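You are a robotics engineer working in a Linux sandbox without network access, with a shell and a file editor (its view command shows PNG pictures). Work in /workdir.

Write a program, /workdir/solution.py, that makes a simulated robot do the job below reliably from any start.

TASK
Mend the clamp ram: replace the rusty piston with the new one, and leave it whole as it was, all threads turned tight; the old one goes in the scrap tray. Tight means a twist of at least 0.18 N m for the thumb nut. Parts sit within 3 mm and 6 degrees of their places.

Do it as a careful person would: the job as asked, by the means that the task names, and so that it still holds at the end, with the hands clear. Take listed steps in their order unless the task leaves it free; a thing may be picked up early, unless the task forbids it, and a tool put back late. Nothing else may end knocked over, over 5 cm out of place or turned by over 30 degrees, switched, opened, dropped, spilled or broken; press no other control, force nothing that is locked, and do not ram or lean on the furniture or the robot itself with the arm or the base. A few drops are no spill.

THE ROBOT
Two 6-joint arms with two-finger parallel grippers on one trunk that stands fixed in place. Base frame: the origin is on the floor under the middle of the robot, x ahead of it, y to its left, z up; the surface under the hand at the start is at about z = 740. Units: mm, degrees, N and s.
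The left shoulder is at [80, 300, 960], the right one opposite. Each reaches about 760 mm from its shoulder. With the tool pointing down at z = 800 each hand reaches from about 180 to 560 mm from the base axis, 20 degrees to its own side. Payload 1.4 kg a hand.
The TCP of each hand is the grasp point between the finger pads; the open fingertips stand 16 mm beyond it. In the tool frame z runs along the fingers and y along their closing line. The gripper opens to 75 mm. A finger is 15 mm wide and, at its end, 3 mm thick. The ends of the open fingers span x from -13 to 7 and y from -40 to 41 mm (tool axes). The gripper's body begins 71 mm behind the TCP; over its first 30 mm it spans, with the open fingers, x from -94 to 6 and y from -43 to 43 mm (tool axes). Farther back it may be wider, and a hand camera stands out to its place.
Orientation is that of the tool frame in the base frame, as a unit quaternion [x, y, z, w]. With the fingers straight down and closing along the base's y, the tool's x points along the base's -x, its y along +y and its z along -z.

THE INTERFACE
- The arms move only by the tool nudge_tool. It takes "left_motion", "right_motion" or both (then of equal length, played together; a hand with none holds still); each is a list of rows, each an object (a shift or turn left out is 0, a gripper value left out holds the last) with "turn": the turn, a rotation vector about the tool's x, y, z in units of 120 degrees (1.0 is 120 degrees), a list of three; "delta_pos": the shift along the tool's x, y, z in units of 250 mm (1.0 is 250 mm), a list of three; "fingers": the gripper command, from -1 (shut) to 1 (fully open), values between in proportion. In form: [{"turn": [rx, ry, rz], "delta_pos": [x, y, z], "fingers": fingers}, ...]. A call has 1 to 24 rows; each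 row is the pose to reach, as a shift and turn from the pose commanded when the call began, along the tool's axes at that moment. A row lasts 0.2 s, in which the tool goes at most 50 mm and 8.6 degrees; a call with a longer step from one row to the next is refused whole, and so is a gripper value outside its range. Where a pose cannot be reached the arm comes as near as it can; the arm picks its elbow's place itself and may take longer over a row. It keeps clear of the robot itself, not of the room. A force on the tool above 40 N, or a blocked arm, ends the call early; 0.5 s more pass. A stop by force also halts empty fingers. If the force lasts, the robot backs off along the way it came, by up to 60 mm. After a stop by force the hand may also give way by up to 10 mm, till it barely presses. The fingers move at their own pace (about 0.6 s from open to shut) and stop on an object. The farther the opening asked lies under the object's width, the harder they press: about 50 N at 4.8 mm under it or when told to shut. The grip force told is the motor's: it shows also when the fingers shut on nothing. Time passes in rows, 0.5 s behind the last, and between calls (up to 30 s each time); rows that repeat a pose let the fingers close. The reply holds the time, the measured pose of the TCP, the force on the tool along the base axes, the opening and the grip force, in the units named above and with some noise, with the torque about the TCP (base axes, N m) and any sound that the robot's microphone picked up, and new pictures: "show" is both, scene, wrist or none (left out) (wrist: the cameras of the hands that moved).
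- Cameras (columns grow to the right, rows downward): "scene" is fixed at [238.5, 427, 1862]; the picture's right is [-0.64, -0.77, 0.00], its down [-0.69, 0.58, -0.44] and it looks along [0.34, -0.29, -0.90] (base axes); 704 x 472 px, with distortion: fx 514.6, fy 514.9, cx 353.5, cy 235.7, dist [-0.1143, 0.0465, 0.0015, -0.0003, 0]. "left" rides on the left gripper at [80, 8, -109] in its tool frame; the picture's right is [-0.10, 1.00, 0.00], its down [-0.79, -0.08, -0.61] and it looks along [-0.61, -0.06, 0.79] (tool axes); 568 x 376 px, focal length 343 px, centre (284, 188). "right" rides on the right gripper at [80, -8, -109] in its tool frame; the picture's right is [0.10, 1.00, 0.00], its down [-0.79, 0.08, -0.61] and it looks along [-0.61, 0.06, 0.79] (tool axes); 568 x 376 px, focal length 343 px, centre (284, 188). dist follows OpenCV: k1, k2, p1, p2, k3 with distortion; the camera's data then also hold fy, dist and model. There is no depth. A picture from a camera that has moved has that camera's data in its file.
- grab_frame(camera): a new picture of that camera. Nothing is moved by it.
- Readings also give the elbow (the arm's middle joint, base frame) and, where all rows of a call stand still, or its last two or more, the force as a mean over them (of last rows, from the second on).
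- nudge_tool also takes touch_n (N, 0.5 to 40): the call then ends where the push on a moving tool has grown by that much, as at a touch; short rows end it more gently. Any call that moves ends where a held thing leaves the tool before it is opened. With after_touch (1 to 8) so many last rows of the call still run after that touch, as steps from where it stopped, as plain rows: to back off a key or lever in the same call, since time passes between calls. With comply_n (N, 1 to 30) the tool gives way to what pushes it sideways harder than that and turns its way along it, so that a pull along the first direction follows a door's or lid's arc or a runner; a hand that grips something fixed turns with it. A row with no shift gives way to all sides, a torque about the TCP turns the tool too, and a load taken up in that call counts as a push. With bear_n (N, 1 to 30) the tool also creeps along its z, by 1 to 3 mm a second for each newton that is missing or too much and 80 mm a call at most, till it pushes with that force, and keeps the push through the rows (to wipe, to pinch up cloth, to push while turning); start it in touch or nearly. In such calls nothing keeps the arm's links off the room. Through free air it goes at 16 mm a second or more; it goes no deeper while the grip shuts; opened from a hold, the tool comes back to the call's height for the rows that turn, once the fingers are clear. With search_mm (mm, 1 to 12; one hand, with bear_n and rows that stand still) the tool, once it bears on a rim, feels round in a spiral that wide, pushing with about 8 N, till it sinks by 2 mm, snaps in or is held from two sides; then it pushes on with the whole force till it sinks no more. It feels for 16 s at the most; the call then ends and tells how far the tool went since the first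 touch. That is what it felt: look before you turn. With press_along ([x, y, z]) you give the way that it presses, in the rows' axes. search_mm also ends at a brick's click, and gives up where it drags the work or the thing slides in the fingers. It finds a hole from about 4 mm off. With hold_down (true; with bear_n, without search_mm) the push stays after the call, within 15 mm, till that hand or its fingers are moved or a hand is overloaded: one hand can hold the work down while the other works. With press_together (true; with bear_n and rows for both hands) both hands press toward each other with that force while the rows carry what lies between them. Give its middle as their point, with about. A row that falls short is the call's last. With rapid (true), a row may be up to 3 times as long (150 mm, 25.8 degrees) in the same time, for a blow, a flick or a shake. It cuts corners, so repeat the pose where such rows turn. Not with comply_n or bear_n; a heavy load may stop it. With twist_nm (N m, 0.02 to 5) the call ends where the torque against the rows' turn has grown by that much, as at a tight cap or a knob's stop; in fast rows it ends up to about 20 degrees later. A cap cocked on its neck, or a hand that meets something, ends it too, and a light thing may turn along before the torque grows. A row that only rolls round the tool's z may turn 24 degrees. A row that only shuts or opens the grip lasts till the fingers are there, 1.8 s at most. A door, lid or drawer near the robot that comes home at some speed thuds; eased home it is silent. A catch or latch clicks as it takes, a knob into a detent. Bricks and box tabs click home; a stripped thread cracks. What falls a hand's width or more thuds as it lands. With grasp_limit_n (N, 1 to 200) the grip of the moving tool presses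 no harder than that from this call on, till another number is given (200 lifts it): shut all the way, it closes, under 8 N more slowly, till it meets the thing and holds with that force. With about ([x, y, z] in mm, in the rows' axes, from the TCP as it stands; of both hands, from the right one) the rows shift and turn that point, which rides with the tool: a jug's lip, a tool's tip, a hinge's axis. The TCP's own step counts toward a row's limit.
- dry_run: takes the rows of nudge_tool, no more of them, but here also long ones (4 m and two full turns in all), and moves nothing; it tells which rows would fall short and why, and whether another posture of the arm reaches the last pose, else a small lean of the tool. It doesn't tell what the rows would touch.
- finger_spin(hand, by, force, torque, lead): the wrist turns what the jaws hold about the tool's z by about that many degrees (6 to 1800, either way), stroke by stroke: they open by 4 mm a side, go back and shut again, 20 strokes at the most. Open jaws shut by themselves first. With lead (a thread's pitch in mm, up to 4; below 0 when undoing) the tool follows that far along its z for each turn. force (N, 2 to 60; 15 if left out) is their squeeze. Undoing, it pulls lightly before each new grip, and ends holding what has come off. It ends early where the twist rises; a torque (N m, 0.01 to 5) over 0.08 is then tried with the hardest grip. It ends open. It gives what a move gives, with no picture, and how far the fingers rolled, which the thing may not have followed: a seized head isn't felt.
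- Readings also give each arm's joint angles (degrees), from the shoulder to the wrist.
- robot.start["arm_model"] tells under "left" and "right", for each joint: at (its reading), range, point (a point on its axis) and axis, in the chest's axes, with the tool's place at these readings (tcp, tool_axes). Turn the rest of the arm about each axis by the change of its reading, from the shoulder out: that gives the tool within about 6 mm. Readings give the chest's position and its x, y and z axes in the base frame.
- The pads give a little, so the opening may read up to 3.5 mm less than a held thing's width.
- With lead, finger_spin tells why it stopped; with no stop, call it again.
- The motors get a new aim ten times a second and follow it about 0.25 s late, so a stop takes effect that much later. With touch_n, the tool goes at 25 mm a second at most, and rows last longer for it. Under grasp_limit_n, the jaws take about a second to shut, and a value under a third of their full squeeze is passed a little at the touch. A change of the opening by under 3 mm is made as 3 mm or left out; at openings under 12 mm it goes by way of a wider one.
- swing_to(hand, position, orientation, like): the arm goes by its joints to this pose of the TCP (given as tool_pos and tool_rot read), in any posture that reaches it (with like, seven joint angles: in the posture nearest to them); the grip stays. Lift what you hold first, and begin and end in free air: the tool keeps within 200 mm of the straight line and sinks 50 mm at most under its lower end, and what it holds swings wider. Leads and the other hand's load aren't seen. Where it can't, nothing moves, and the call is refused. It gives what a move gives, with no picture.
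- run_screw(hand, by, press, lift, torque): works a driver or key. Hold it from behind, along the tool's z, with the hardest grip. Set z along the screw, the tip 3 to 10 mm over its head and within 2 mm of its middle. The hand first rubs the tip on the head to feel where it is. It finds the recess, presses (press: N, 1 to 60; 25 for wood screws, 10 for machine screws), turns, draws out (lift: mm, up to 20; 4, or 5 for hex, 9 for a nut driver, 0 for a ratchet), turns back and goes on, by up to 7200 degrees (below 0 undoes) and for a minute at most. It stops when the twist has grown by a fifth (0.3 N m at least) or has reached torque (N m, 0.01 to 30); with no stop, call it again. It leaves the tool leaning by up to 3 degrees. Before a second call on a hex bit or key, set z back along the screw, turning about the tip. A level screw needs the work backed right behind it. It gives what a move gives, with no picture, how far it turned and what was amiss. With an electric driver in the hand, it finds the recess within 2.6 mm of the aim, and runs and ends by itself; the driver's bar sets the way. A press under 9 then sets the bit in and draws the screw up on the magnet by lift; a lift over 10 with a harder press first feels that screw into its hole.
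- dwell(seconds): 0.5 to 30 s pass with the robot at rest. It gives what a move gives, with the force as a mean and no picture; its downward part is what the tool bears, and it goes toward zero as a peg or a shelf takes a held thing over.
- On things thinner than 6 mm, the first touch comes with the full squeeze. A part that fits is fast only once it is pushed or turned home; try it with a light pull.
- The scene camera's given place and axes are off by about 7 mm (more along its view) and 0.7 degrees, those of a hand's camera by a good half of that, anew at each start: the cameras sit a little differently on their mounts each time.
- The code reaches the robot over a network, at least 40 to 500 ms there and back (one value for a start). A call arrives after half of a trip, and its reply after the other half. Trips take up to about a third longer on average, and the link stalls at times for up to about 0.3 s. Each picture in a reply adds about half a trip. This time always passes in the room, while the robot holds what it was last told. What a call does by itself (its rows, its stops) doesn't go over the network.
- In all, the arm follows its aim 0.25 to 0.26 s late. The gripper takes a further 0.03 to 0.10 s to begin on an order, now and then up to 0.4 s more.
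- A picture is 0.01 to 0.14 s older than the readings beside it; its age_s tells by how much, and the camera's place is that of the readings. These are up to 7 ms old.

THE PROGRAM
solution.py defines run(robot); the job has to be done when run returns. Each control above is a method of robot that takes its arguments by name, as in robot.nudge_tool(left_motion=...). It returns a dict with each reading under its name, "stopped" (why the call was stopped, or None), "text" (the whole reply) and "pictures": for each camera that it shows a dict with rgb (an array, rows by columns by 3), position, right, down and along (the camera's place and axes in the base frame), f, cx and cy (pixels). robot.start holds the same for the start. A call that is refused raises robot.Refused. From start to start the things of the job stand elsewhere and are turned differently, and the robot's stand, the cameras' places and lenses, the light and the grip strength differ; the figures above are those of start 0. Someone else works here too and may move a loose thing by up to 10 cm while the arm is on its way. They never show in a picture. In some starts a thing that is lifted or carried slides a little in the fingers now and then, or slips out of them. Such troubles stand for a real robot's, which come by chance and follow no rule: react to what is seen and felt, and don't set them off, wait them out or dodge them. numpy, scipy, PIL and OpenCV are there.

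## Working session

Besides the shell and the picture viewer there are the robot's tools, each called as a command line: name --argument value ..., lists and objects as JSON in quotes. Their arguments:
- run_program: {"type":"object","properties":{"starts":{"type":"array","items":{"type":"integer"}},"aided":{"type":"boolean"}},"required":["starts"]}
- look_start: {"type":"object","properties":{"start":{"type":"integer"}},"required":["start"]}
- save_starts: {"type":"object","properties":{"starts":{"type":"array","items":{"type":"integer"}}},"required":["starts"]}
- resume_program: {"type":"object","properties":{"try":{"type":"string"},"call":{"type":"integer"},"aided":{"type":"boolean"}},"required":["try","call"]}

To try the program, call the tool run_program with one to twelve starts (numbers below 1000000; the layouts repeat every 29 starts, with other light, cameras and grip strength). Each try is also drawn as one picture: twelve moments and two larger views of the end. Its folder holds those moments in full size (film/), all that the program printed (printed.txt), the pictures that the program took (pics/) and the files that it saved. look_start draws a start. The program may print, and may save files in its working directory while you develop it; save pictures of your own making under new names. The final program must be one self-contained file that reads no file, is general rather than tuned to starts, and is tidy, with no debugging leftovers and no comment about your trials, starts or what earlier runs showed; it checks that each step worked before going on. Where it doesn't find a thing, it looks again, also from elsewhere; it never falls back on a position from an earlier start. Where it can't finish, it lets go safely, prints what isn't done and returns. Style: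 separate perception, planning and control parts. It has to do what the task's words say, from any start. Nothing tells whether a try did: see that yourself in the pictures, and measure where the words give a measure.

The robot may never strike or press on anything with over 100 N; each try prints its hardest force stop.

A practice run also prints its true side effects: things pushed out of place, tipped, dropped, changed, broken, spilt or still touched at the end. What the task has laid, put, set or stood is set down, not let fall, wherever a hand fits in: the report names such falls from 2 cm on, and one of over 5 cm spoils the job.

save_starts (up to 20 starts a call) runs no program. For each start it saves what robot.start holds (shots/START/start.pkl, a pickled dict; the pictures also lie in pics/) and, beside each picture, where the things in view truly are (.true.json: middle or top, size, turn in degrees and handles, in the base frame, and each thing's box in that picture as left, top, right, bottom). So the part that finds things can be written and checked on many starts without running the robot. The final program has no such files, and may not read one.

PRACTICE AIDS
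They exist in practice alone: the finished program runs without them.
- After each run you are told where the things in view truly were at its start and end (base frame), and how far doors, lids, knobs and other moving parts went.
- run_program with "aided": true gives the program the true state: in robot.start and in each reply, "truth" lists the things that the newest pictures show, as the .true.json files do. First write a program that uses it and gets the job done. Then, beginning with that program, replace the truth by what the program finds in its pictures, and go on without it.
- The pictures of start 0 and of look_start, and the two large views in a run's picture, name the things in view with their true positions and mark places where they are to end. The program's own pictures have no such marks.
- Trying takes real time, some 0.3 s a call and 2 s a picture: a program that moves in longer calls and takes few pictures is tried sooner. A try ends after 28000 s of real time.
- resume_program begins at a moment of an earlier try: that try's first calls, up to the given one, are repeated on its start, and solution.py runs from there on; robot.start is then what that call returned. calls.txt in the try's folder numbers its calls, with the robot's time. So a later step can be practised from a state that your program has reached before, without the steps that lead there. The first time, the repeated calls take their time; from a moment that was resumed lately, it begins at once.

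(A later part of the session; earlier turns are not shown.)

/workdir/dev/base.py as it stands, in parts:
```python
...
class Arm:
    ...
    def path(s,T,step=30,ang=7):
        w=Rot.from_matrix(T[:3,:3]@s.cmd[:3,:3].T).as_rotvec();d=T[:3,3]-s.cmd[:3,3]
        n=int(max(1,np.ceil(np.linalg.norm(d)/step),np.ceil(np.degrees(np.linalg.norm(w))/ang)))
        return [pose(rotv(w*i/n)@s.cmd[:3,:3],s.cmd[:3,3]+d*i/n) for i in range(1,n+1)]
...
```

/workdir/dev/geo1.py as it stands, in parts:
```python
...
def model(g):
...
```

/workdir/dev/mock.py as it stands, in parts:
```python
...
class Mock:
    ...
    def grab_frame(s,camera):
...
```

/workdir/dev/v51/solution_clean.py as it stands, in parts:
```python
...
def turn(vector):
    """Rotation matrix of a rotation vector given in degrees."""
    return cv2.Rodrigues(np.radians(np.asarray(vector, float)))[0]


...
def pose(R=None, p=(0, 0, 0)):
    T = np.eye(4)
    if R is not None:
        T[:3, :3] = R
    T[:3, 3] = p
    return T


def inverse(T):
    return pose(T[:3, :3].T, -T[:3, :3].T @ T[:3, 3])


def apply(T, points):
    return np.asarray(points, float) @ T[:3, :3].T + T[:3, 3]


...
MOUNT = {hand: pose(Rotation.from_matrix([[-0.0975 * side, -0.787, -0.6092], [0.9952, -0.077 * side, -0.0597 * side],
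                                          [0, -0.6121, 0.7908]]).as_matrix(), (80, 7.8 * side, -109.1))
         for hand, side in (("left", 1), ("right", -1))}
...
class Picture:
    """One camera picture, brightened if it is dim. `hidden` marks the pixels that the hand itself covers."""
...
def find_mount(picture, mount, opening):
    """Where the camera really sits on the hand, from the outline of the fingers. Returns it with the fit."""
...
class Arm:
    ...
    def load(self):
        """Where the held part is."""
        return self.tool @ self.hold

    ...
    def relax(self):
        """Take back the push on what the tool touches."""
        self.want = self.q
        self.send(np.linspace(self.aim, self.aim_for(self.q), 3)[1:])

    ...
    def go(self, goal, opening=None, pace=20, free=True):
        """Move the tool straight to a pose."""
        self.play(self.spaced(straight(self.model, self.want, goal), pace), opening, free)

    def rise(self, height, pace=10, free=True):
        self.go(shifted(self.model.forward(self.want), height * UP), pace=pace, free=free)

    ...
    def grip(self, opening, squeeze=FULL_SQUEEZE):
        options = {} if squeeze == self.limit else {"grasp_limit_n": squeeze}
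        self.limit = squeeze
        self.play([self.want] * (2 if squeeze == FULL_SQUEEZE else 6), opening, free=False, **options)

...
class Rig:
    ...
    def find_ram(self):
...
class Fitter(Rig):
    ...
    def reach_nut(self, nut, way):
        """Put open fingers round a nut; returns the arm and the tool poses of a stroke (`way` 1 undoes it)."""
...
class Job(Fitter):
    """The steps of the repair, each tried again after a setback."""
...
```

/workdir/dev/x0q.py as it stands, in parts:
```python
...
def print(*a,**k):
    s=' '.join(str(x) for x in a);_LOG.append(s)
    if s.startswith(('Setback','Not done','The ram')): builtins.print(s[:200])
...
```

View /tmp/end.png

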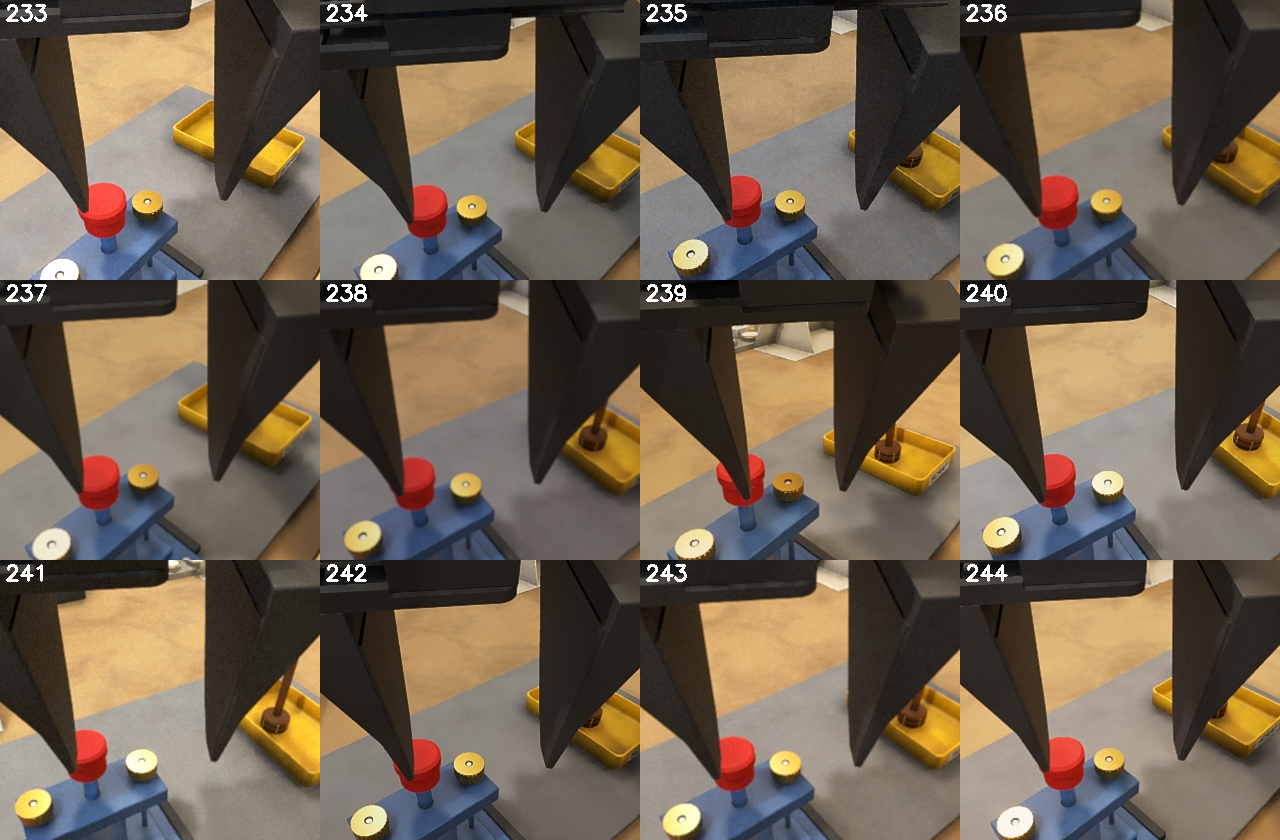

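run_program --starts '[245,246,247,248,249,250,251,252,253,254,255,256]'

```text
start 245: the program ran to its end; ended at 1190 s after 533 calls; force stops 0; side effects: none; picture: runs/052_start245/film.png
truly, at the start (base frame, mm): new piston middle [501.0, 199.0, 816.0], turned -4.0 degrees; ram head middle [435.0, 10.0, 852.0], turned -90.0 degrees; rubber pad middle [435.0, 10.0, 908.0], turned -90.0 degrees; thumb nut middle [435.0, 55.0, 871.0], turned -90.0 degrees; thumb nut middle [435.0, -35.0, 871.0], turned -90.0 degrees; ram scrap top [485.0, -290.0, 756.0], turned -90.0 degrees; scrap tray middle [485.0, -290.0, 767.0], turned -90.0 degrees; ram barrel middle [435.0, 10.0, 815.0], turned -90.0 degrees; ram kit board middle [505.0, 10.0, 752.0], turned -90.0 degrees; ram leaflet middle [782.0, 291.0, 873.0], turned -89.0 degrees
truly, at the end (base frame, mm): new piston middle [435.0, 9.0, 846.0], turned -24.0 degrees; ram head middle [434.0, 10.0, 852.0], turned -90.0 degrees; rubber pad middle [435.0, 10.0, 908.0], turned -165.0 degrees; thumb nut middle [435.0, 55.0, 871.0], turned -128.0 degrees; thumb nut middle [435.0, -35.0, 871.0], turned -161.0 degrees; rusty piston middle [487.0, -290.0, 820.0], turned -133.0 degrees; ram scrap top [485.0, -290.0, 756.0], turned -90.0 degrees; scrap tray middle [485.0, -290.0, 767.0], turned -90.0 degrees
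Setback: the ram head is not where it was
The ram is mended.

start 246: the program ran to its end; ended at 1124 s after 593 calls; force stops 0; side effects: none; picture: runs/052_start246/film.png
truly, at the start (base frame, mm): new piston middle [501.0, 216.0, 816.0], turned -117.0 degrees; ram head middle [435.0, 60.0, 852.0], turned -90.0 degrees; rubber pad middle [435.0, 60.0, 908.0], turned -90.0 degrees; thumb nut middle [435.0, 105.0, 871.0], turned -90.0 degrees; thumb nut middle [435.0, 15.0, 871.0], turned -90.0 degrees; ram scrap top [485.0, -240.0, 756.0], turned -90.0 degrees; scrap tray middle [485.0, -240.0, 767.0], turned -90.0 degrees; ram barrel middle [435.0, 60.0, 815.0], turned -90.0 degrees; ram kit board middle [505.0, 60.0, 752.0], turned -90.0 degrees; ram leaflet middle [794.0, 377.0, 873.0], turned -87.0 degrees
truly, at the end (base frame, mm): new piston middle [435.0, 60.0, 846.0], turned -134.0 degrees; ram head middle [436.0, 61.0, 853.0], turned -91.0 degrees; rubber pad middle [435.0, 60.0, 908.0], turned -30.0 degrees; thumb nut middle [436.0, 105.0, 872.0], turned 159.0 degrees; thumb nut middle [435.0, 15.0, 871.0], turned -166.0 degrees; rusty piston middle [488.0, -238.0, 820.0], turned -135.0 degrees; ram scrap top [485.0, -240.0, 756.0], turned -90.0 degrees; scrap tray middle [485.0, -240.0, 767.0], turned -90.0 degrees; ram barrel middle [435.0, 60.0, 815.0], turned -90.0 degrees
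The ram is mended.

start 247: the program ran to its end; ended at 1151 s after 606 calls; force stops 0; side effects: none; picture: runs/052_start247/film.png
truly, at the start (base frame, mm): new piston middle [464.0, 206.0, 816.0], turned -41.0 degrees; ram head middle [435.0, 60.0, 852.0], turned -90.0 degrees; rubber pad middle [435.0, 60.0, 908.0], turned -90.0 degrees; thumb nut middle [435.0, 105.0, 871.0], turned -90.0 degrees; thumb nut middle [435.0, 15.0, 871.0], turned -90.0 degrees; ram scrap top [485.0, -240.0, 756.0], turned -90.0 degrees; scrap tray middle [485.0, -240.0, 767.0], turned -90.0 degrees; ram barrel middle [435.0, 60.0, 815.0], turned -90.0 degrees; ram kit board middle [505.0, 60.0, 752.0], turned -90.0 degrees; ram leaflet middle [801.0, 358.0, 873.0], turned -89.0 degrees
truly, at the end (base frame, mm): new piston middle [435.0, 60.0, 846.0], turned -57.0 degrees; ram head middle [436.0, 60.0, 853.0], turned -90.0 degrees; rubber pad middle [435.0, 60.0, 908.0], turned -77.0 degrees; thumb nut middle [435.0, 105.0, 872.0], turned 104.0 degrees; thumb nut middle [435.0, 15.0, 871.0], turned -10.0 degrees; rusty piston middle [492.0, -239.0, 820.0], turned -120.0 degrees; ram scrap top [486.0, -240.0, 756.0], turned -90.0 degrees; scrap tray middle [486.0, -240.0, 767.0], turned -90.0 degrees; ram barrel middle [435.0, 60.0, 815.0], turned -90.0 degrees
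The ram is mended.

start 248: the program ran to its end; ended at 1165 s after 608 calls; force stops 0; side effects: none; picture: runs/052_start248/film.png
truly, at the start (base frame, mm): new piston middle [466.0, 274.0, 816.0], turned -130.0 degrees; ram head middle [485.0, 110.0, 852.0], turned -90.0 degrees; rubber pad middle [485.0, 110.0, 908.0], turned -90.0 degrees; thumb nut middle [485.0, 155.0, 871.0], turned -90.0 degrees; thumb nut middle [485.0, 65.0, 871.0], turned -90.0 degrees; rusty piston middle [485.0, 110.0, 846.0], turned -90.0 degrees; scrap tray middle [535.0, -190.0, 767.0], turned -90.0 degrees; ram barrel middle [485.0, 110.0, 815.0], turned -90.0 degrees; ram kit board middle [555.0, 110.0, 752.0], turned -90.0 degrees
truly, at the end (base frame, mm): new piston middle [486.0, 110.0, 846.0], turned -160.0 degrees; ram head middle [485.0, 111.0, 853.0], turned -90.0 degrees; rubber pad middle [486.0, 110.0, 908.0], turned -103.0 degrees; thumb nut middle [486.0, 155.0, 872.0], turned 151.0 degrees; thumb nut middle [485.0, 65.0, 871.0], turned -49.0 degrees; rusty piston middle [538.0, -189.0, 820.0], turned -119.0 degrees; ram scrap top [535.0, -190.0, 756.0], turned -90.0 degrees; ram barrel middle [485.0, 110.0, 815.0], turned -90.0 degrees; scrap tray middle [535.0, -190.0, 767.0], turned -90.0 degrees; ram kit board middle [555.0, 110.0, 752.0], turned -90.0 degrees
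Setback: the left thumb nut is not where it was
Setback: the left thumb nut slipped out of the fingers
Setback: the left thumb nut slipped out of the fingers
The ram is mended.

start 249: the program ran to its end; ended at 1262 s after 583 calls; force stops 0; side effects: none; picture: runs/052_start249/film.png
truly, at the start (base frame, mm): new piston middle [634.0, 455.0, 816.0], turned -37.0 degrees; ram head middle [485.0, 160.0, 852.0], turned -90.0 degrees; rubber pad middle [485.0, 160.0, 908.0], turned -90.0 degrees; thumb nut middle [485.0, 205.0, 871.0], turned -90.0 degrees; thumb nut middle [485.0, 115.0, 871.0], turned -90.0 degrees; rusty piston middle [485.0, 160.0, 846.0], turned -90.0 degrees; ram scrap top [535.0, -140.0, 756.0], turned -90.0 degrees; ram barrel middle [485.0, 160.0, 815.0], turned -90.0 degrees; scrap tray middle [535.0, -140.0, 767.0], turned -90.0 degrees; ram kit board middle [555.0, 160.0, 752.0], turned -90.0 degrees
truly, at the end (base frame, mm): new piston middle [486.0, 159.0, 846.0], turned -69.0 degrees; ram head middle [486.0, 160.0, 853.0], turned -91.0 degrees; rubber pad middle [486.0, 159.0, 908.0], turned -105.0 degrees; thumb nut middle [486.0, 205.0, 872.0], turned -78.0 degrees; thumb nut middle [485.0, 115.0, 871.0], turned -112.0 degrees; rusty piston middle [538.0, -140.0, 820.0], turned -120.0 degrees; ram scrap top [535.0, -140.0, 756.0], turned -90.0 degrees; ram barrel middle [486.0, 160.0, 815.0], turned -90.0 degrees; scrap tray middle [535.0, -140.0, 767.0], turned -90.0 degrees; ram kit board middle [555.0, 160.0, 752.0], turned -90.0 degrees
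Setback: the left thumb nut is stuck
The ram is mended.

start 250: the program ran to its end; ended at 1353 s after 640 calls; force stops 0; side effects: none; picture: runs/052_start250/film.png
truly, at the start (base frame, mm): new piston middle [579.0, 261.0, 816.0], turned 110.0 degrees; ram head middle [485.0, 160.0, 852.0], turned -90.0 degrees; rubber pad middle [485.0, 160.0, 908.0], turned -90.0 degrees; thumb nut middle [485.0, 205.0, 871.0], turned -90.0 degrees; thumb nut middle [485.0, 115.0, 871.0], turned -90.0 degrees; ram scrap top [535.0, -140.0, 756.0], turned -90.0 degrees; ram barrel middle [485.0, 160.0, 815.0], turned -90.0 degrees; scrap tray middle [535.0, -140.0, 767.0], turned -90.0 degrees; ram kit board middle [555.0, 160.0, 752.0], turned -90.0 degrees
truly, at the end (base frame, mm): new piston middle [485.0, 160.0, 846.0], turned 95.0 degrees; ram head middle [485.0, 160.0, 853.0], turned -91.0 degrees; rubber pad middle [485.0, 160.0, 908.0], turned -90.0 degrees; thumb nut middle [485.0, 205.0, 872.0], turned -75.0 degrees; thumb nut middle [485.0, 115.0, 871.0], turned 174.0 degrees; rusty piston middle [538.0, -137.0, 820.0], turned -119.0 degrees; ram scrap top [535.0, -140.0, 756.0], turned -90.0 degrees; ram barrel middle [485.0, 160.0, 815.0], turned -90.0 degrees; scrap tray middle [535.0, -140.0, 767.0], turned -90.0 degrees; ram kit board middle [555.0, 160.0, 752.0], turned -90.0 degrees
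Setback: the new piston is not seen in its place
Setback: the ram head has slid in the fingers
The ram is mended.

start 251: the program ran to its end; ended at 1105 s after 577 calls; force stops 0; side effects: none; picture: runs/052_start251/film.png
truly, at the start (base frame, mm): new piston middle [422.0, 184.0, 816.0], turned 159.0 degrees; ram head middle [435.0, 60.0, 852.0], turned -90.0 degrees; rubber pad middle [435.0, 60.0, 908.0], turned -90.0 degrees; thumb nut middle [435.0, 105.0, 871.0], turned -90.0 degrees; thumb nut middle [435.0, 15.0, 871.0], turned -90.0 degrees; ram scrap top [485.0, -240.0, 756.0], turned -90.0 degrees; scrap tray middle [485.0, -240.0, 767.0], turned -90.0 degrees; ram barrel middle [435.0, 60.0, 815.0], turned -90.0 degrees; ram kit board middle [505.0, 60.0, 752.0], turned -90.0 degrees; ram leaflet middle [814.0, 406.0, 873.0], turned -89.0 degrees
truly, at the end (base frame, mm): new piston middle [435.0, 59.0, 846.0], turned 137.0 degrees; ram head middle [435.0, 59.0, 853.0], turned -91.0 degrees; rubber pad middle [435.0, 59.0, 908.0], turned -93.0 degrees; thumb nut middle [435.0, 105.0, 872.0], turned 147.0 degrees; thumb nut middle [435.0, 15.0, 871.0], turned -54.0 degrees; rusty piston middle [483.0, -240.0, 820.0], turned -119.0 degrees; ram scrap top [485.0, -240.0, 756.0], turned -90.0 degrees; scrap tray middle [485.0, -240.0, 767.0], turned -90.0 degrees; ram barrel middle [435.0, 60.0, 815.0], turned -90.0 degrees; ram kit board middle [505.0, 60.0, 752.0], turned -90.0 degrees
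The ram is mended.

start 252: the program ran to its end; ended at 1080 s after 498 calls; force stops 0; side effects: none; picture: runs/052_start252/film.png
truly, at the start (base frame, mm): new piston middle [461.0, 298.0, 816.0], turned 162.0 degrees; ram head middle [435.0, 60.0, 852.0], turned -90.0 degrees; rubber pad middle [435.0, 60.0, 908.0], turned -90.0 degrees; thumb nut middle [435.0, 105.0, 871.0], turned -90.0 degrees; thumb nut middle [435.0, 15.0, 871.0], turned -90.0 degrees; ram scrap top [485.0, -240.0, 756.0], turned -90.0 degrees; scrap tray middle [485.0, -240.0, 767.0], turned -90.0 degrees; ram barrel middle [435.0, 60.0, 815.0], turned -90.0 degrees; ram kit board middle [505.0, 60.0, 752.0], turned -90.0 degrees; ram leaflet middle [795.0, 373.0, 873.0], turned -93.0 degrees
truly, at the end (base frame, mm): new piston middle [435.0, 59.0, 846.0], turned 123.0 degrees; ram head middle [435.0, 60.0, 852.0], turned -91.0 degrees; rubber pad middle [435.0, 59.0, 908.0], turned -105.0 degrees; thumb nut middle [435.0, 105.0, 872.0], turned -129.0 degrees; thumb nut middle [435.0, 15.0, 871.0], turned -43.0 degrees; rusty piston middle [485.0, -240.0, 820.0], turned -120.0 degrees; ram scrap top [485.0, -240.0, 756.0], turned -90.0 degrees; scrap tray middle [485.0, -240.0, 767.0], turned -90.0 degrees; ram barrel middle [435.0, 60.0, 815.0], turned -90.0 degrees; ram kit board middle [505.0, 60.0, 752.0], turned -90.0 degrees
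The ram is mended.

start 253: the program ran to its end; ended at 1302 s after 570 calls; force stops 0; side effects: none; picture: runs/052_start253/film.png
truly, at the start (base frame, mm): new piston middle [502.0, 281.0, 816.0], turned 43.0 degrees; ram head middle [435.0, 160.0, 852.0], turned -90.0 degrees; rubber pad middle [435.0, 160.0, 908.0], turned -90.0 degrees; thumb nut middle [435.0, 205.0, 871.0], turned -90.0 degrees; thumb nut middle [435.0, 115.0, 871.0], turned -90.0 degrees; rusty piston middle [435.0, 160.0, 846.0], turned -90.0 degrees; ram scrap top [485.0, -140.0, 756.0], turned -90.0 degrees; ram barrel middle [435.0, 160.0, 815.0], turned -90.0 degrees; scrap tray middle [485.0, -140.0, 767.0], turned -90.0 degrees; ram kit board middle [505.0, 160.0, 752.0], turned -90.0 degrees; ram leaflet middle [788.0, 526.0, 873.0], turned -85.0 degrees
truly, at the end (base frame, mm): new piston middle [436.0, 159.0, 846.0], turned 27.0 degrees; ram head middle [436.0, 160.0, 853.0], turned -90.0 degrees; rubber pad middle [436.0, 159.0, 908.0], turned 61.0 degrees; thumb nut middle [436.0, 205.0, 872.0], turned 151.0 degrees; thumb nut middle [435.0, 115.0, 871.0], turned -59.0 degrees; rusty piston middle [482.0, -141.0, 820.0], turned -134.0 degrees; ram scrap top [485.0, -140.0, 756.0], turned -90.0 degrees; ram barrel middle [435.0, 160.0, 815.0], turned -90.0 degrees; scrap tray middle [485.0, -140.0, 767.0], turned -90.0 degrees; ram kit board middle [505.0, 160.0, 752.0], turned -90.0 degrees
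Setback: the left thumb nut is not where it was
The ram is mended.

start 254: the program ran to its end; ended at 1210 s after 551 calls; force stops 0; side effects: none; picture: runs/052_start254/film.png
truly, at the start (base frame, mm): new piston middle [543.0, 254.0, 816.0], turned 86.0 degrees; ram head middle [435.0, 110.0, 852.0], turned -90.0 degrees; rubber pad middle [435.0, 110.0, 908.0], turned -90.0 degrees; thumb nut middle [435.0, 155.0, 871.0], turned -90.0 degrees; thumb nut middle [435.0, 65.0, 871.0], turned -90.0 degrees; ram scrap top [485.0, -190.0, 756.0], turned -90.0 degrees; scrap tray middle [485.0, -190.0, 767.0], turned -90.0 degrees; ram barrel middle [435.0, 110.0, 815.0], turned -90.0 degrees; ram kit board middle [505.0, 110.0, 752.0], turned -90.0 degrees; ram leaflet middle [788.0, 408.0, 873.0], turned -87.0 degrees
truly, at the end (base frame, mm): new piston middle [435.0, 109.0, 846.0], turned 52.0 degrees; ram head middle [435.0, 110.0, 852.0], turned -91.0 degrees; rubber pad middle [435.0, 110.0, 908.0], turned 165.0 degrees; thumb nut middle [435.0, 155.0, 872.0], turned 123.0 degrees; thumb nut middle [435.0, 65.0, 871.0], turned 14.0 degrees; rusty piston middle [495.0, -186.0, 820.0], turned -120.0 degrees; ram scrap top [485.0, -190.0, 756.0], turned -90.0 degrees; scrap tray middle [485.0, -190.0, 767.0], turned -90.0 degrees; ram barrel middle [435.0, 110.0, 815.0], turned -90.0 degrees; ram kit board middle [505.0, 110.0, 752.0], turned -90.0 degrees
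Setback: the right thumb nut slipped out of the fingers
The ram is mended.

start 255: the program ran to its end; ended at 1099 s after 546 calls; force stops 0; side effects: none; picture: runs/052_start255/film.png
truly, at the start (base frame, mm): new piston middle [541.0, 208.0, 816.0], turned -7.0 degrees; ram head middle [435.0, 110.0, 852.0], turned -90.0 degrees; rubber pad middle [435.0, 110.0, 908.0], turned -90.0 degrees; thumb nut middle [435.0, 155.0, 871.0], turned -90.0 degrees; thumb nut middle [435.0, 65.0, 871.0], turned -90.0 degrees; ram scrap top [485.0, -190.0, 756.0], turned -90.0 degrees; scrap tray middle [485.0, -190.0, 767.0], turned -90.0 degrees; ram barrel middle [435.0, 110.0, 815.0], turned -90.0 degrees; ram kit board middle [505.0, 110.0, 752.0], turned -90.0 degrees; ram leaflet middle [789.0, 472.0, 873.0], turned -89.0 degrees
truly, at the end (base frame, mm): new piston middle [436.0, 110.0, 846.0], turned -25.0 degrees; ram head middle [435.0, 110.0, 852.0], turned -91.0 degrees; rubber pad middle [436.0, 110.0, 908.0], turned 165.0 degrees; thumb nut middle [436.0, 155.0, 872.0], turned -158.0 degrees; thumb nut middle [435.0, 65.0, 871.0], turned 31.0 degrees; rusty piston middle [491.0, -188.0, 820.0], turned -120.0 degrees; ram scrap top [485.0, -190.0, 756.0], turned -90.0 degrees; scrap tray middle [485.0, -190.0, 767.0], turned -90.0 degrees; ram barrel middle [435.0, 110.0, 815.0], turned -90.0 degrees; ram kit board middle [505.0, 110.0, 752.0], turned -90.0 degrees
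The ram is mended.

start 256: the program ran to its end; ended at 1284 s after 561 calls; force stops 0; side effects: none; picture: runs/052_start256/film.png
truly, at the start (base frame, mm): new piston middle [520.0, 43.0, 816.0], turned 69.0 degrees; ram head middle [385.0, 10.0, 852.0], turned -90.0 degrees; rubber pad middle [385.0, 10.0, 908.0], turned -90.0 degrees; thumb nut middle [385.0, 55.0, 871.0], turned -90.0 degrees; thumb nut middle [385.0, -35.0, 871.0], turned -90.0 degrees; ram scrap top [435.0, -290.0, 756.0], turned -90.0 degrees; scrap tray middle [435.0, -290.0, 767.0], turned -90.0 degrees; ram barrel middle [385.0, 10.0, 815.0], turned -90.0 degrees; ram kit board middle [455.0, 10.0, 752.0], turned -90.0 degrees; ram leaflet middle [747.0, 320.0, 873.0], turned -87.0 degrees
truly, at the end (base frame, mm): new piston middle [386.0, 9.0, 846.0], turned 52.0 degrees; ram head middle [385.0, 10.0, 853.0], turned -91.0 degrees; rubber pad middle [385.0, 9.0, 908.0], turned -76.0 degrees; thumb nut middle [386.0, 55.0, 872.0], turned -150.0 degrees; thumb nut middle [385.0, -35.0, 871.0], turned -119.0 degrees; rusty piston middle [429.0, -290.0, 820.0], turned -136.0 degrees; ram scrap top [435.0, -290.0, 756.0], turned -90.0 degrees; scrap tray middle [435.0, -290.0, 767.0], turned -90.0 degrees; ram barrel middle [385.0, 10.0, 815.0], turned -90.0 degrees
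The ram is mended.
```

```bash
cd /workdir; for s in 248 249 250 254; do echo $s; grep -n swing_to runs/052_start$s/calls.txt | tr '\n' ';'; echo; done; python3 - <<'E'
import glob,cv2,numpy as np
ims=[]
for s in range(245,257):
    fs=sorted(f for f in glob.glob(f'runs/052_start{s}/pics/*.png') if 'scene' not in f)
    im=cv2.imread(fs[-2]); 
    im=cv2.rotate(im,cv2.ROTATE_180)[96:376,110:430]
    cv2.putText(im:=np.ascontiguousarray(im),str(s),(5,20),0,0.7,(255,255,255),2); ims.append(im)
cv2.imwrite('/tmp/end.png',np.vstack([np.hstack(ims[i:i+4]) for i in (0,4,8)]))
E
cat dev/x17.py | head -60
```

```text
248
1:1 0.8 s swing_to;2:2 1.6 s swing_to;302:302 642.2 s swing_to;319:319 672.2 s swing_to;320:320 673.0 s swing_to;341:341 704.8 s swing_to;342:342 705.6 s swing_to;
249
1:1 0.9 s swing_to;2:2 1.8 s swing_to;360:360 828.6 s swing_to;
250
1:1 0.9 s swing_to;2:2 1.8 s swing_to;250:250 616.4 s swing_to;251:251 617.4 s swing_to;281:281 682.6 s swing_to;
254
1:1 0.8 s swing_to;2:2 1.7 s swing_to;351:351 825.9 s swing_to;352:352 826.8 s swing_to;
def exp(robot):
    global righting_grasp
    job=dbg_restore(robot,'049_start230','5');arm=job.arms['left'];arm.take(robot.start)
    nut=job.scene.nuts[0];nut.pose=pose(p=(94,102,0));nut.seated=False;job.upset=True;job.in_the_way={'left','right'}
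    real=righting_grasp;n=[0]
    def once(models,scene,part):
        if 30<tilt_of(part.pose)<150 and n[0]<2:
            n[0]+=1;return None
        return real(models,scene,part)
    righting_grasp=once
    print('The ram', job.attempt(lambda: job.screw_on(nut)))
    job.put_away()
```

View /tmp/end.png

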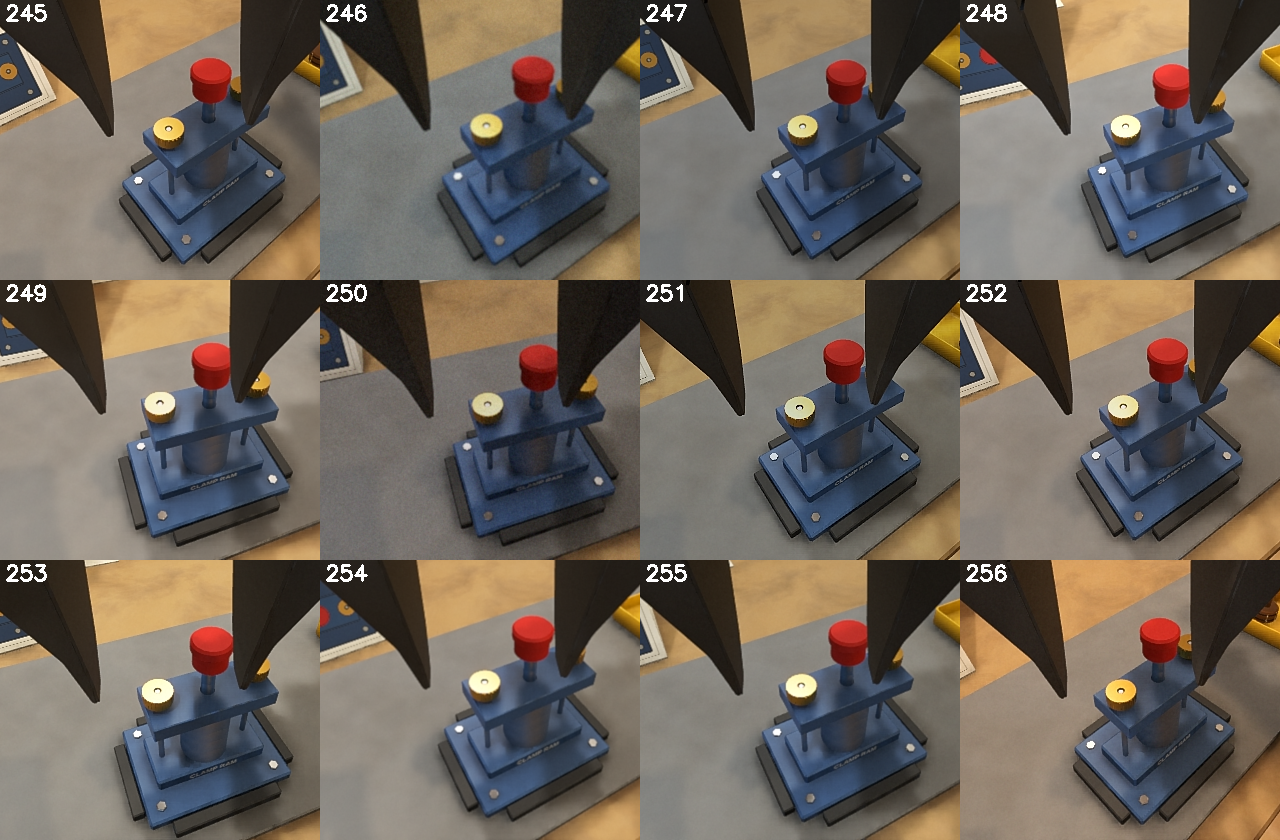

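```bash
cd /workdir; python3 - <<'E'
import glob,cv2,numpy as np,os
def grab(s,lo,hi):
    out=[]
    for f in sorted(glob.glob(f'runs/052_start{s}/pics/*.png')):
        n=int(os.path.basename(f)[:3])
        if lo<=n<=hi and 'scene' not in f:
            im=np.ascontiguousarray(cv2.resize(cv2.rotate(cv2.imread(f),cv2.ROTATE_180),(320,212)))
            cv2.putText(im,f'{s}:{os.path.basename(f)[:5]}',(5,18),0,0.55,(255,255,255),2); out.append(im)
    return out
a=grab(249,335,385); b=grab(248,310,350)
print(len(a),len(b))
ims=a[:16]; 
while len(ims)%4: ims.append(ims[0]*0)
ims+=b[:12]
while len(ims)%4: ims.append(ims[0]*0)
cv2.imwrite('/tmp/a.png',np.vstack([np.hstack(ims[i:i+4]) for i in range(0,len(ims),4)]))
E
sed -n 330,365p runs/052_start249/calls.txt | tr '\n' ';'
```

```text
12 13
330 770.0 s nudge_tool;331 773.1 s nudge_tool;332 774.3 s nudge_tool;333 774.5 s grab_frame;334 777.4 s nudge_tool;335 778.3 s nudge_tool;336 781.6 s nudge_tool;337 782.5 s nudge_tool;338 785.6 s nudge_tool;339 786.6 s nudge_tool;340 789.7 s nudge_tool;341 790.8 s nudge_tool;342 791.0 s grab_frame;343 796.2 s nudge_tool;344 797.2 s nudge_tool;345 800.3 s nudge_tool;346 801.2 s nudge_tool;347 804.4 s nudge_tool;348 805.3 s nudge_tool;349 808.4 s nudge_tool;350 809.6 s nudge_tool;351 809.8 s grab_frame;352 813.3 s nudge_tool;353 815.1 s nudge_tool;354 818.2 s nudge_tool;355 821.4 s nudge_tool;356 823.1 s nudge_tool;357 824.3 s nudge_tool;358 825.6 s nudge_tool;359 827.7 s nudge_tool;360 828.6 s swing_to;361 833.8 s nudge_tool;362 834.0 s grab_frame;363 838.5 s nudge_tool;364 838.8 s grab_frame;365 841.5 s nudge_tool;
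```

View /tmp/a.png

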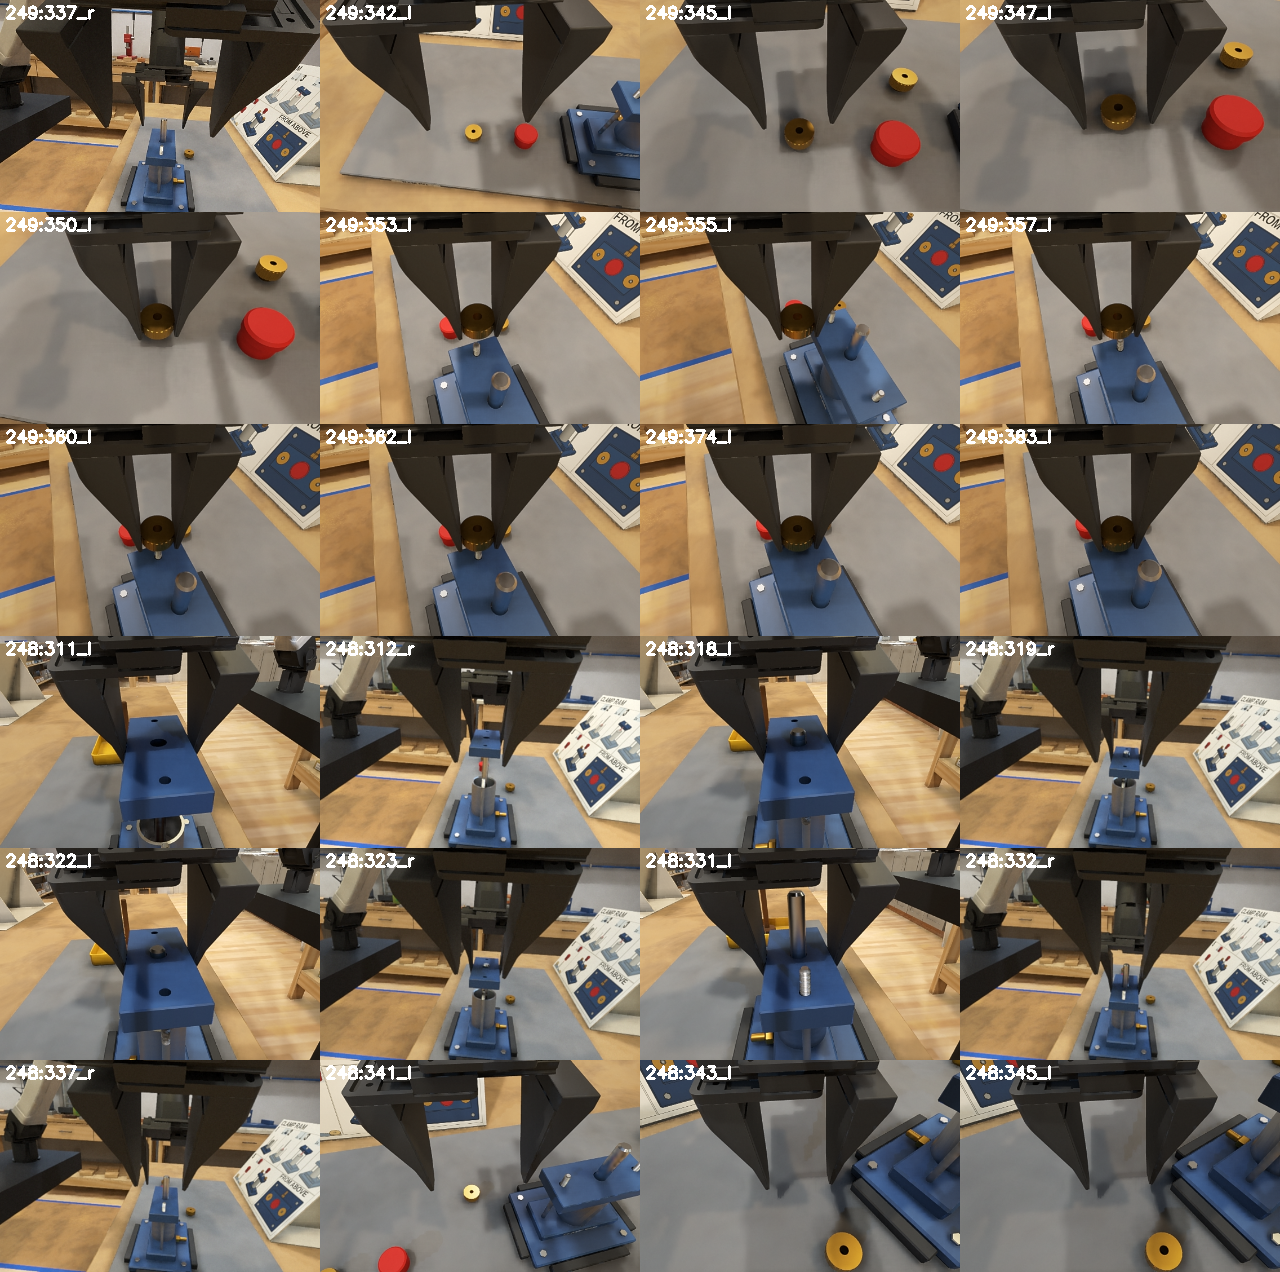

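```bash
cd /workdir; python3 - <<'E'
import glob,cv2,numpy as np,os
def grab(s,lo,hi):
    out=[]
    for f in sorted(glob.glob(f'runs/052_start{s}/pics/*.png')):
        n=int(os.path.basename(f)[:3])
        if lo<=n<=hi and 'scene' not in f:
            im=np.ascontiguousarray(cv2.resize(cv2.rotate(cv2.imread(f),cv2.ROTATE_180),(320,212)))
            cv2.putText(im,f'{s}:{os.path.basename(f)[:5]}',(5,18),0,0.55,(255,255,255),2); out.append(im)
    return out
a=grab(249,384,440); b=grab(248,346,420)
print(len(a),len(b))
ims=a[:8]; 
while len(ims)%4: ims.append(ims[0]*0)
ims+=b[:20]
while len(ims)%4: ims.append(ims[0]*0)
cv2.imwrite('/tmp/a.png',np.vstack([np.hstack(ims[i:i+4]) for i in range(0,len(ims),4)]))
E
```

```text
11 24
```

View /tmp/a.png

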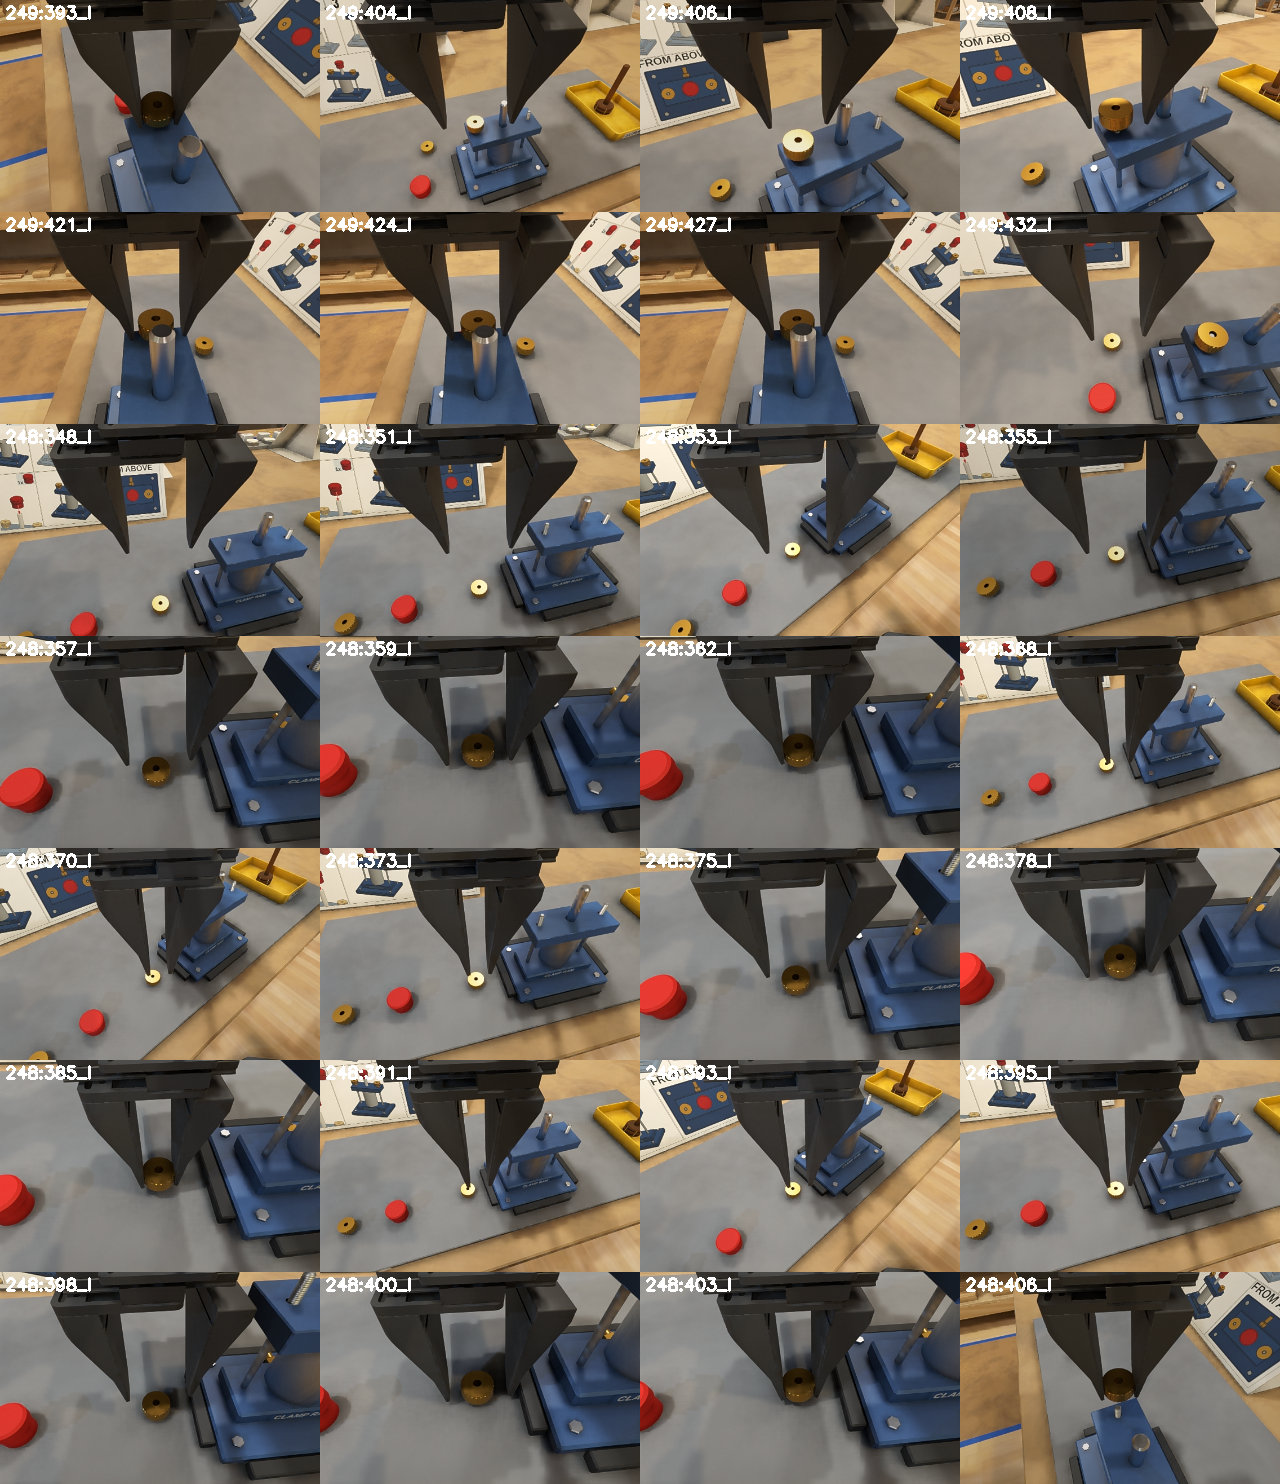

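save_starts --starts '[249,256]'

```text
shots/249: start.pkl, pics/000_scene.true.json, pics/000_right.true.json, pics/000_left.true.json
shots/256: start.pkl, pics/000_scene.true.json, pics/000_right.true.json, pics/000_left.true.json
```

```bash
cd /workdir; md5sum solution.py dev/v51/solution_clean.py; tail -1 runs/052_start249/calls.txt runs/052_start256/calls.txt 2>/dev/null || (tail -n1 runs/052_start249/calls.txt; tail -n1 runs/052_start256/calls.txt); grep -n -A16 "def dbg_restore" dev/dbg.py; grep -n "truth" dev/dbg.py | head; python3 -c "
import json;print(json.load(open('shots/0/pics/000_scene.true.json')) if True else 0)" | head -c 700
```

```text
2def68631e36a8b09bbb16599a180a17  solution.py
2def68631e36a8b09bbb16599a180a17  dev/v51/solution_clean.py
583 1262.0 s nudge_tool
561 1284.2 s nudge_tool
40:def dbg_restore(robot,run,name):
41-    import glob
42-    class U(pickle.Unpickler):
43-        def persistent_load(s,p): return robot if p=='robot' else globals()[p[2:]]
44-    DBG['calls'],DBG['truth'],state=U(open(glob.glob(f'/workdir/runs/{run}*/ck_{name}.pkl')[0],'rb')).load();return state
45-def dbg_true(job,part):
46-    if not DBG['truth'] or part.pose is None: return
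47-    B=DBG.setdefault('c',truth('ram barrel')[0][0]*[1,1,0]+752*UP if truth('ram barrel') else None)
48-    if B is None: del DBG['c'];return
49-    mine=apply(part.pose,[0,0,part.height/2]);T=truth(part.name.replace('left ','').replace('right ',''))
50-    if T:
51-        t=min(T,key=lambda t:length(t[0]-B-mine));dbg('      true',part.name,t[0]-B,t[1],t[2],'mine',np.round(mine,1),heading_of(part.pose),tilt_of(part.pose))
3:DBG={'calls':0,'pics':[],'verbose':1,'truth':None}
9:    extra={k:v for k,v in r.items() if not(k.startswith(('left_','right_','chest','stopped in')) or k in('text','pictures','truth','time','stopped') or 'allow' in k)}
13:    p.n=DBG['calls'];DBG['pics'].append({'n':p.n,'hand':arm.hand,'opening':arm.opening,'mount':arm.mount,'camera':p.camera,'q':p.q,'fits':[],'truth':DBG['truth']})
24:            if 'truth' in o: DBG['truth']=o['truth']
29:def truth(name):
30:    return [(np.array(t['centre']),t['yaw'],t['tilt']) for t in DBG['truth'] if t['name']==name]
39:    _P(open(f'ck_{name}.pkl','wb')).dump((DBG['calls'],DBG['truth'],state));print('CHECKPOINT',name,'call',DBG['calls'])
44:    DBG['calls'],DBG['truth'],state=U(open(glob.glob(f'/workdir/runs/{run}*/ck_{name}.pkl')[0],'rb')).load();return state
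46:    if not DBG['truth'] or part.pose is None: return
47:    B=DBG.setdefault('c',truth('ram barrel')[0][0]*[1,1,0]+752*UP if truth('ram barrel') else None)
{'time_s': 0.0, 'things': [{'name': 'new piston', 'centre': [613.0, 127.0, 816.0], 'size': [38.0, 38.0, 128.0], 'yaw': 170.0, 'tilt': 0, 'foot_top_z': [752.0, 880.0], 'box': [341, 234, 358, 267]}, {'name': 'ram head', 'centre': [485.0, 110.0, 852.0], 'size': [115.0, 50.0, 21.0], 'yaw': -90.0, 'tilt': 0, 'foot_top_z': [842.0, 863.0], 'box': [366, 255, 422, 306]}, {'name': 'rubber pad', 'centre': [485.0, 110.0, 908.0], 'size': [33.0, 33.0, 25.0], 'yaw': -90.0, 'tilt': 0, 'foot_top_z': [896.0, 921.0], 'box': [388, 260, 405, 279]}, {'name': 'thumb nut', 'centre': [485.0, 155.0, 871.0], 'size': [25.0, 25.0, 17.0], 'yaw': -90.0, 'tilt': 0, 'foot_top_z': [863.0, 880.0], 'box': [372, 282, 384, 296]}
```

```bash
cd /workdir; md5sum solution.py dev/v51/solution_clean.py
cat > dev/x18.py <<'E'


class _Proxy:
    def __init__(s, robot, start):
        s._r, s.start, s.Refused = robot, start, robot.Refused
    def __getattr__(s, n):
        return getattr(s._r, n)


def run(robot):
    import pickle
    number = 249 if robot.start["time"] < 1273 else 256
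    start = pickle.load(open(f"/workdir/shots/{number}/start.pkl", "rb"))
    first = dict(start)
    start.update({k: v for k, v in robot.start.items() if k not in ("pictures", "arm_model")})
    job = Job(_Proxy(robot, start))
    for arm in job.arms.values():
        mount, fit = find_mount(Picture(first["pictures"][arm.hand]), MOUNT[arm.hand], first[arm.hand + "_grip_width"])
        arm.mount = mount
    job.find_ram()

    def yaw(arm, nut):
        T = [t for t in robot.grab_frame(camera=arm.hand)["truth"] if t["name"] == "thumb nut"]
        at = apply(inverse(arm.model.base), nut.seat[:3, 3])
        T = [t for t in T if abs(t["centre"][1] - at[1]) < 40]
        return T[0]["yaw"] if T else None

    for nut in job.scene.nuts:
        arm, tools = job.reach_nut(nut, -1)
        begin, idle = inverse(nut.seat) @ arm.tool, []
        for angle in range(4, 25, 4):
            arm.go(nut.seat @ pose(turn([0, 0, -angle])) @ begin, free=False)
            idle.append(arm.torque[2])
        arm.go(nut.seat @ begin)
        print(nut.name, "wrist's own twist, open fingers:", np.round(idle, 2), "nut yaw", yaw(arm, nut))
        arm.grip(0)
        print("  gripped", arm.opening, "nut yaw", yaw(arm, nut))
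        begin = inverse(nut.seat) @ arm.tool
        for angle in range(2, 25, 2):
            arm.go(nut.seat @ pose(turn([0, 0, -angle])) @ begin, free=False)
            twist = arm.torque[2] - np.median(idle)
            print(f"  hand {angle:2d} deg  twist {twist:.2f}  nut yaw", yaw(arm, nut))
            if twist > 0.6:
                break
        arm.relax()
        arm.grip(nut.width + 11)
        arm.rise(40)
E
cat dev/v51/solution_clean.py dev/x18.py > solution.py
```

```text
2def68631e36a8b09bbb16599a180a17  solution.py
2def68631e36a8b09bbb16599a180a17  dev/v51/solution_clean.py
```

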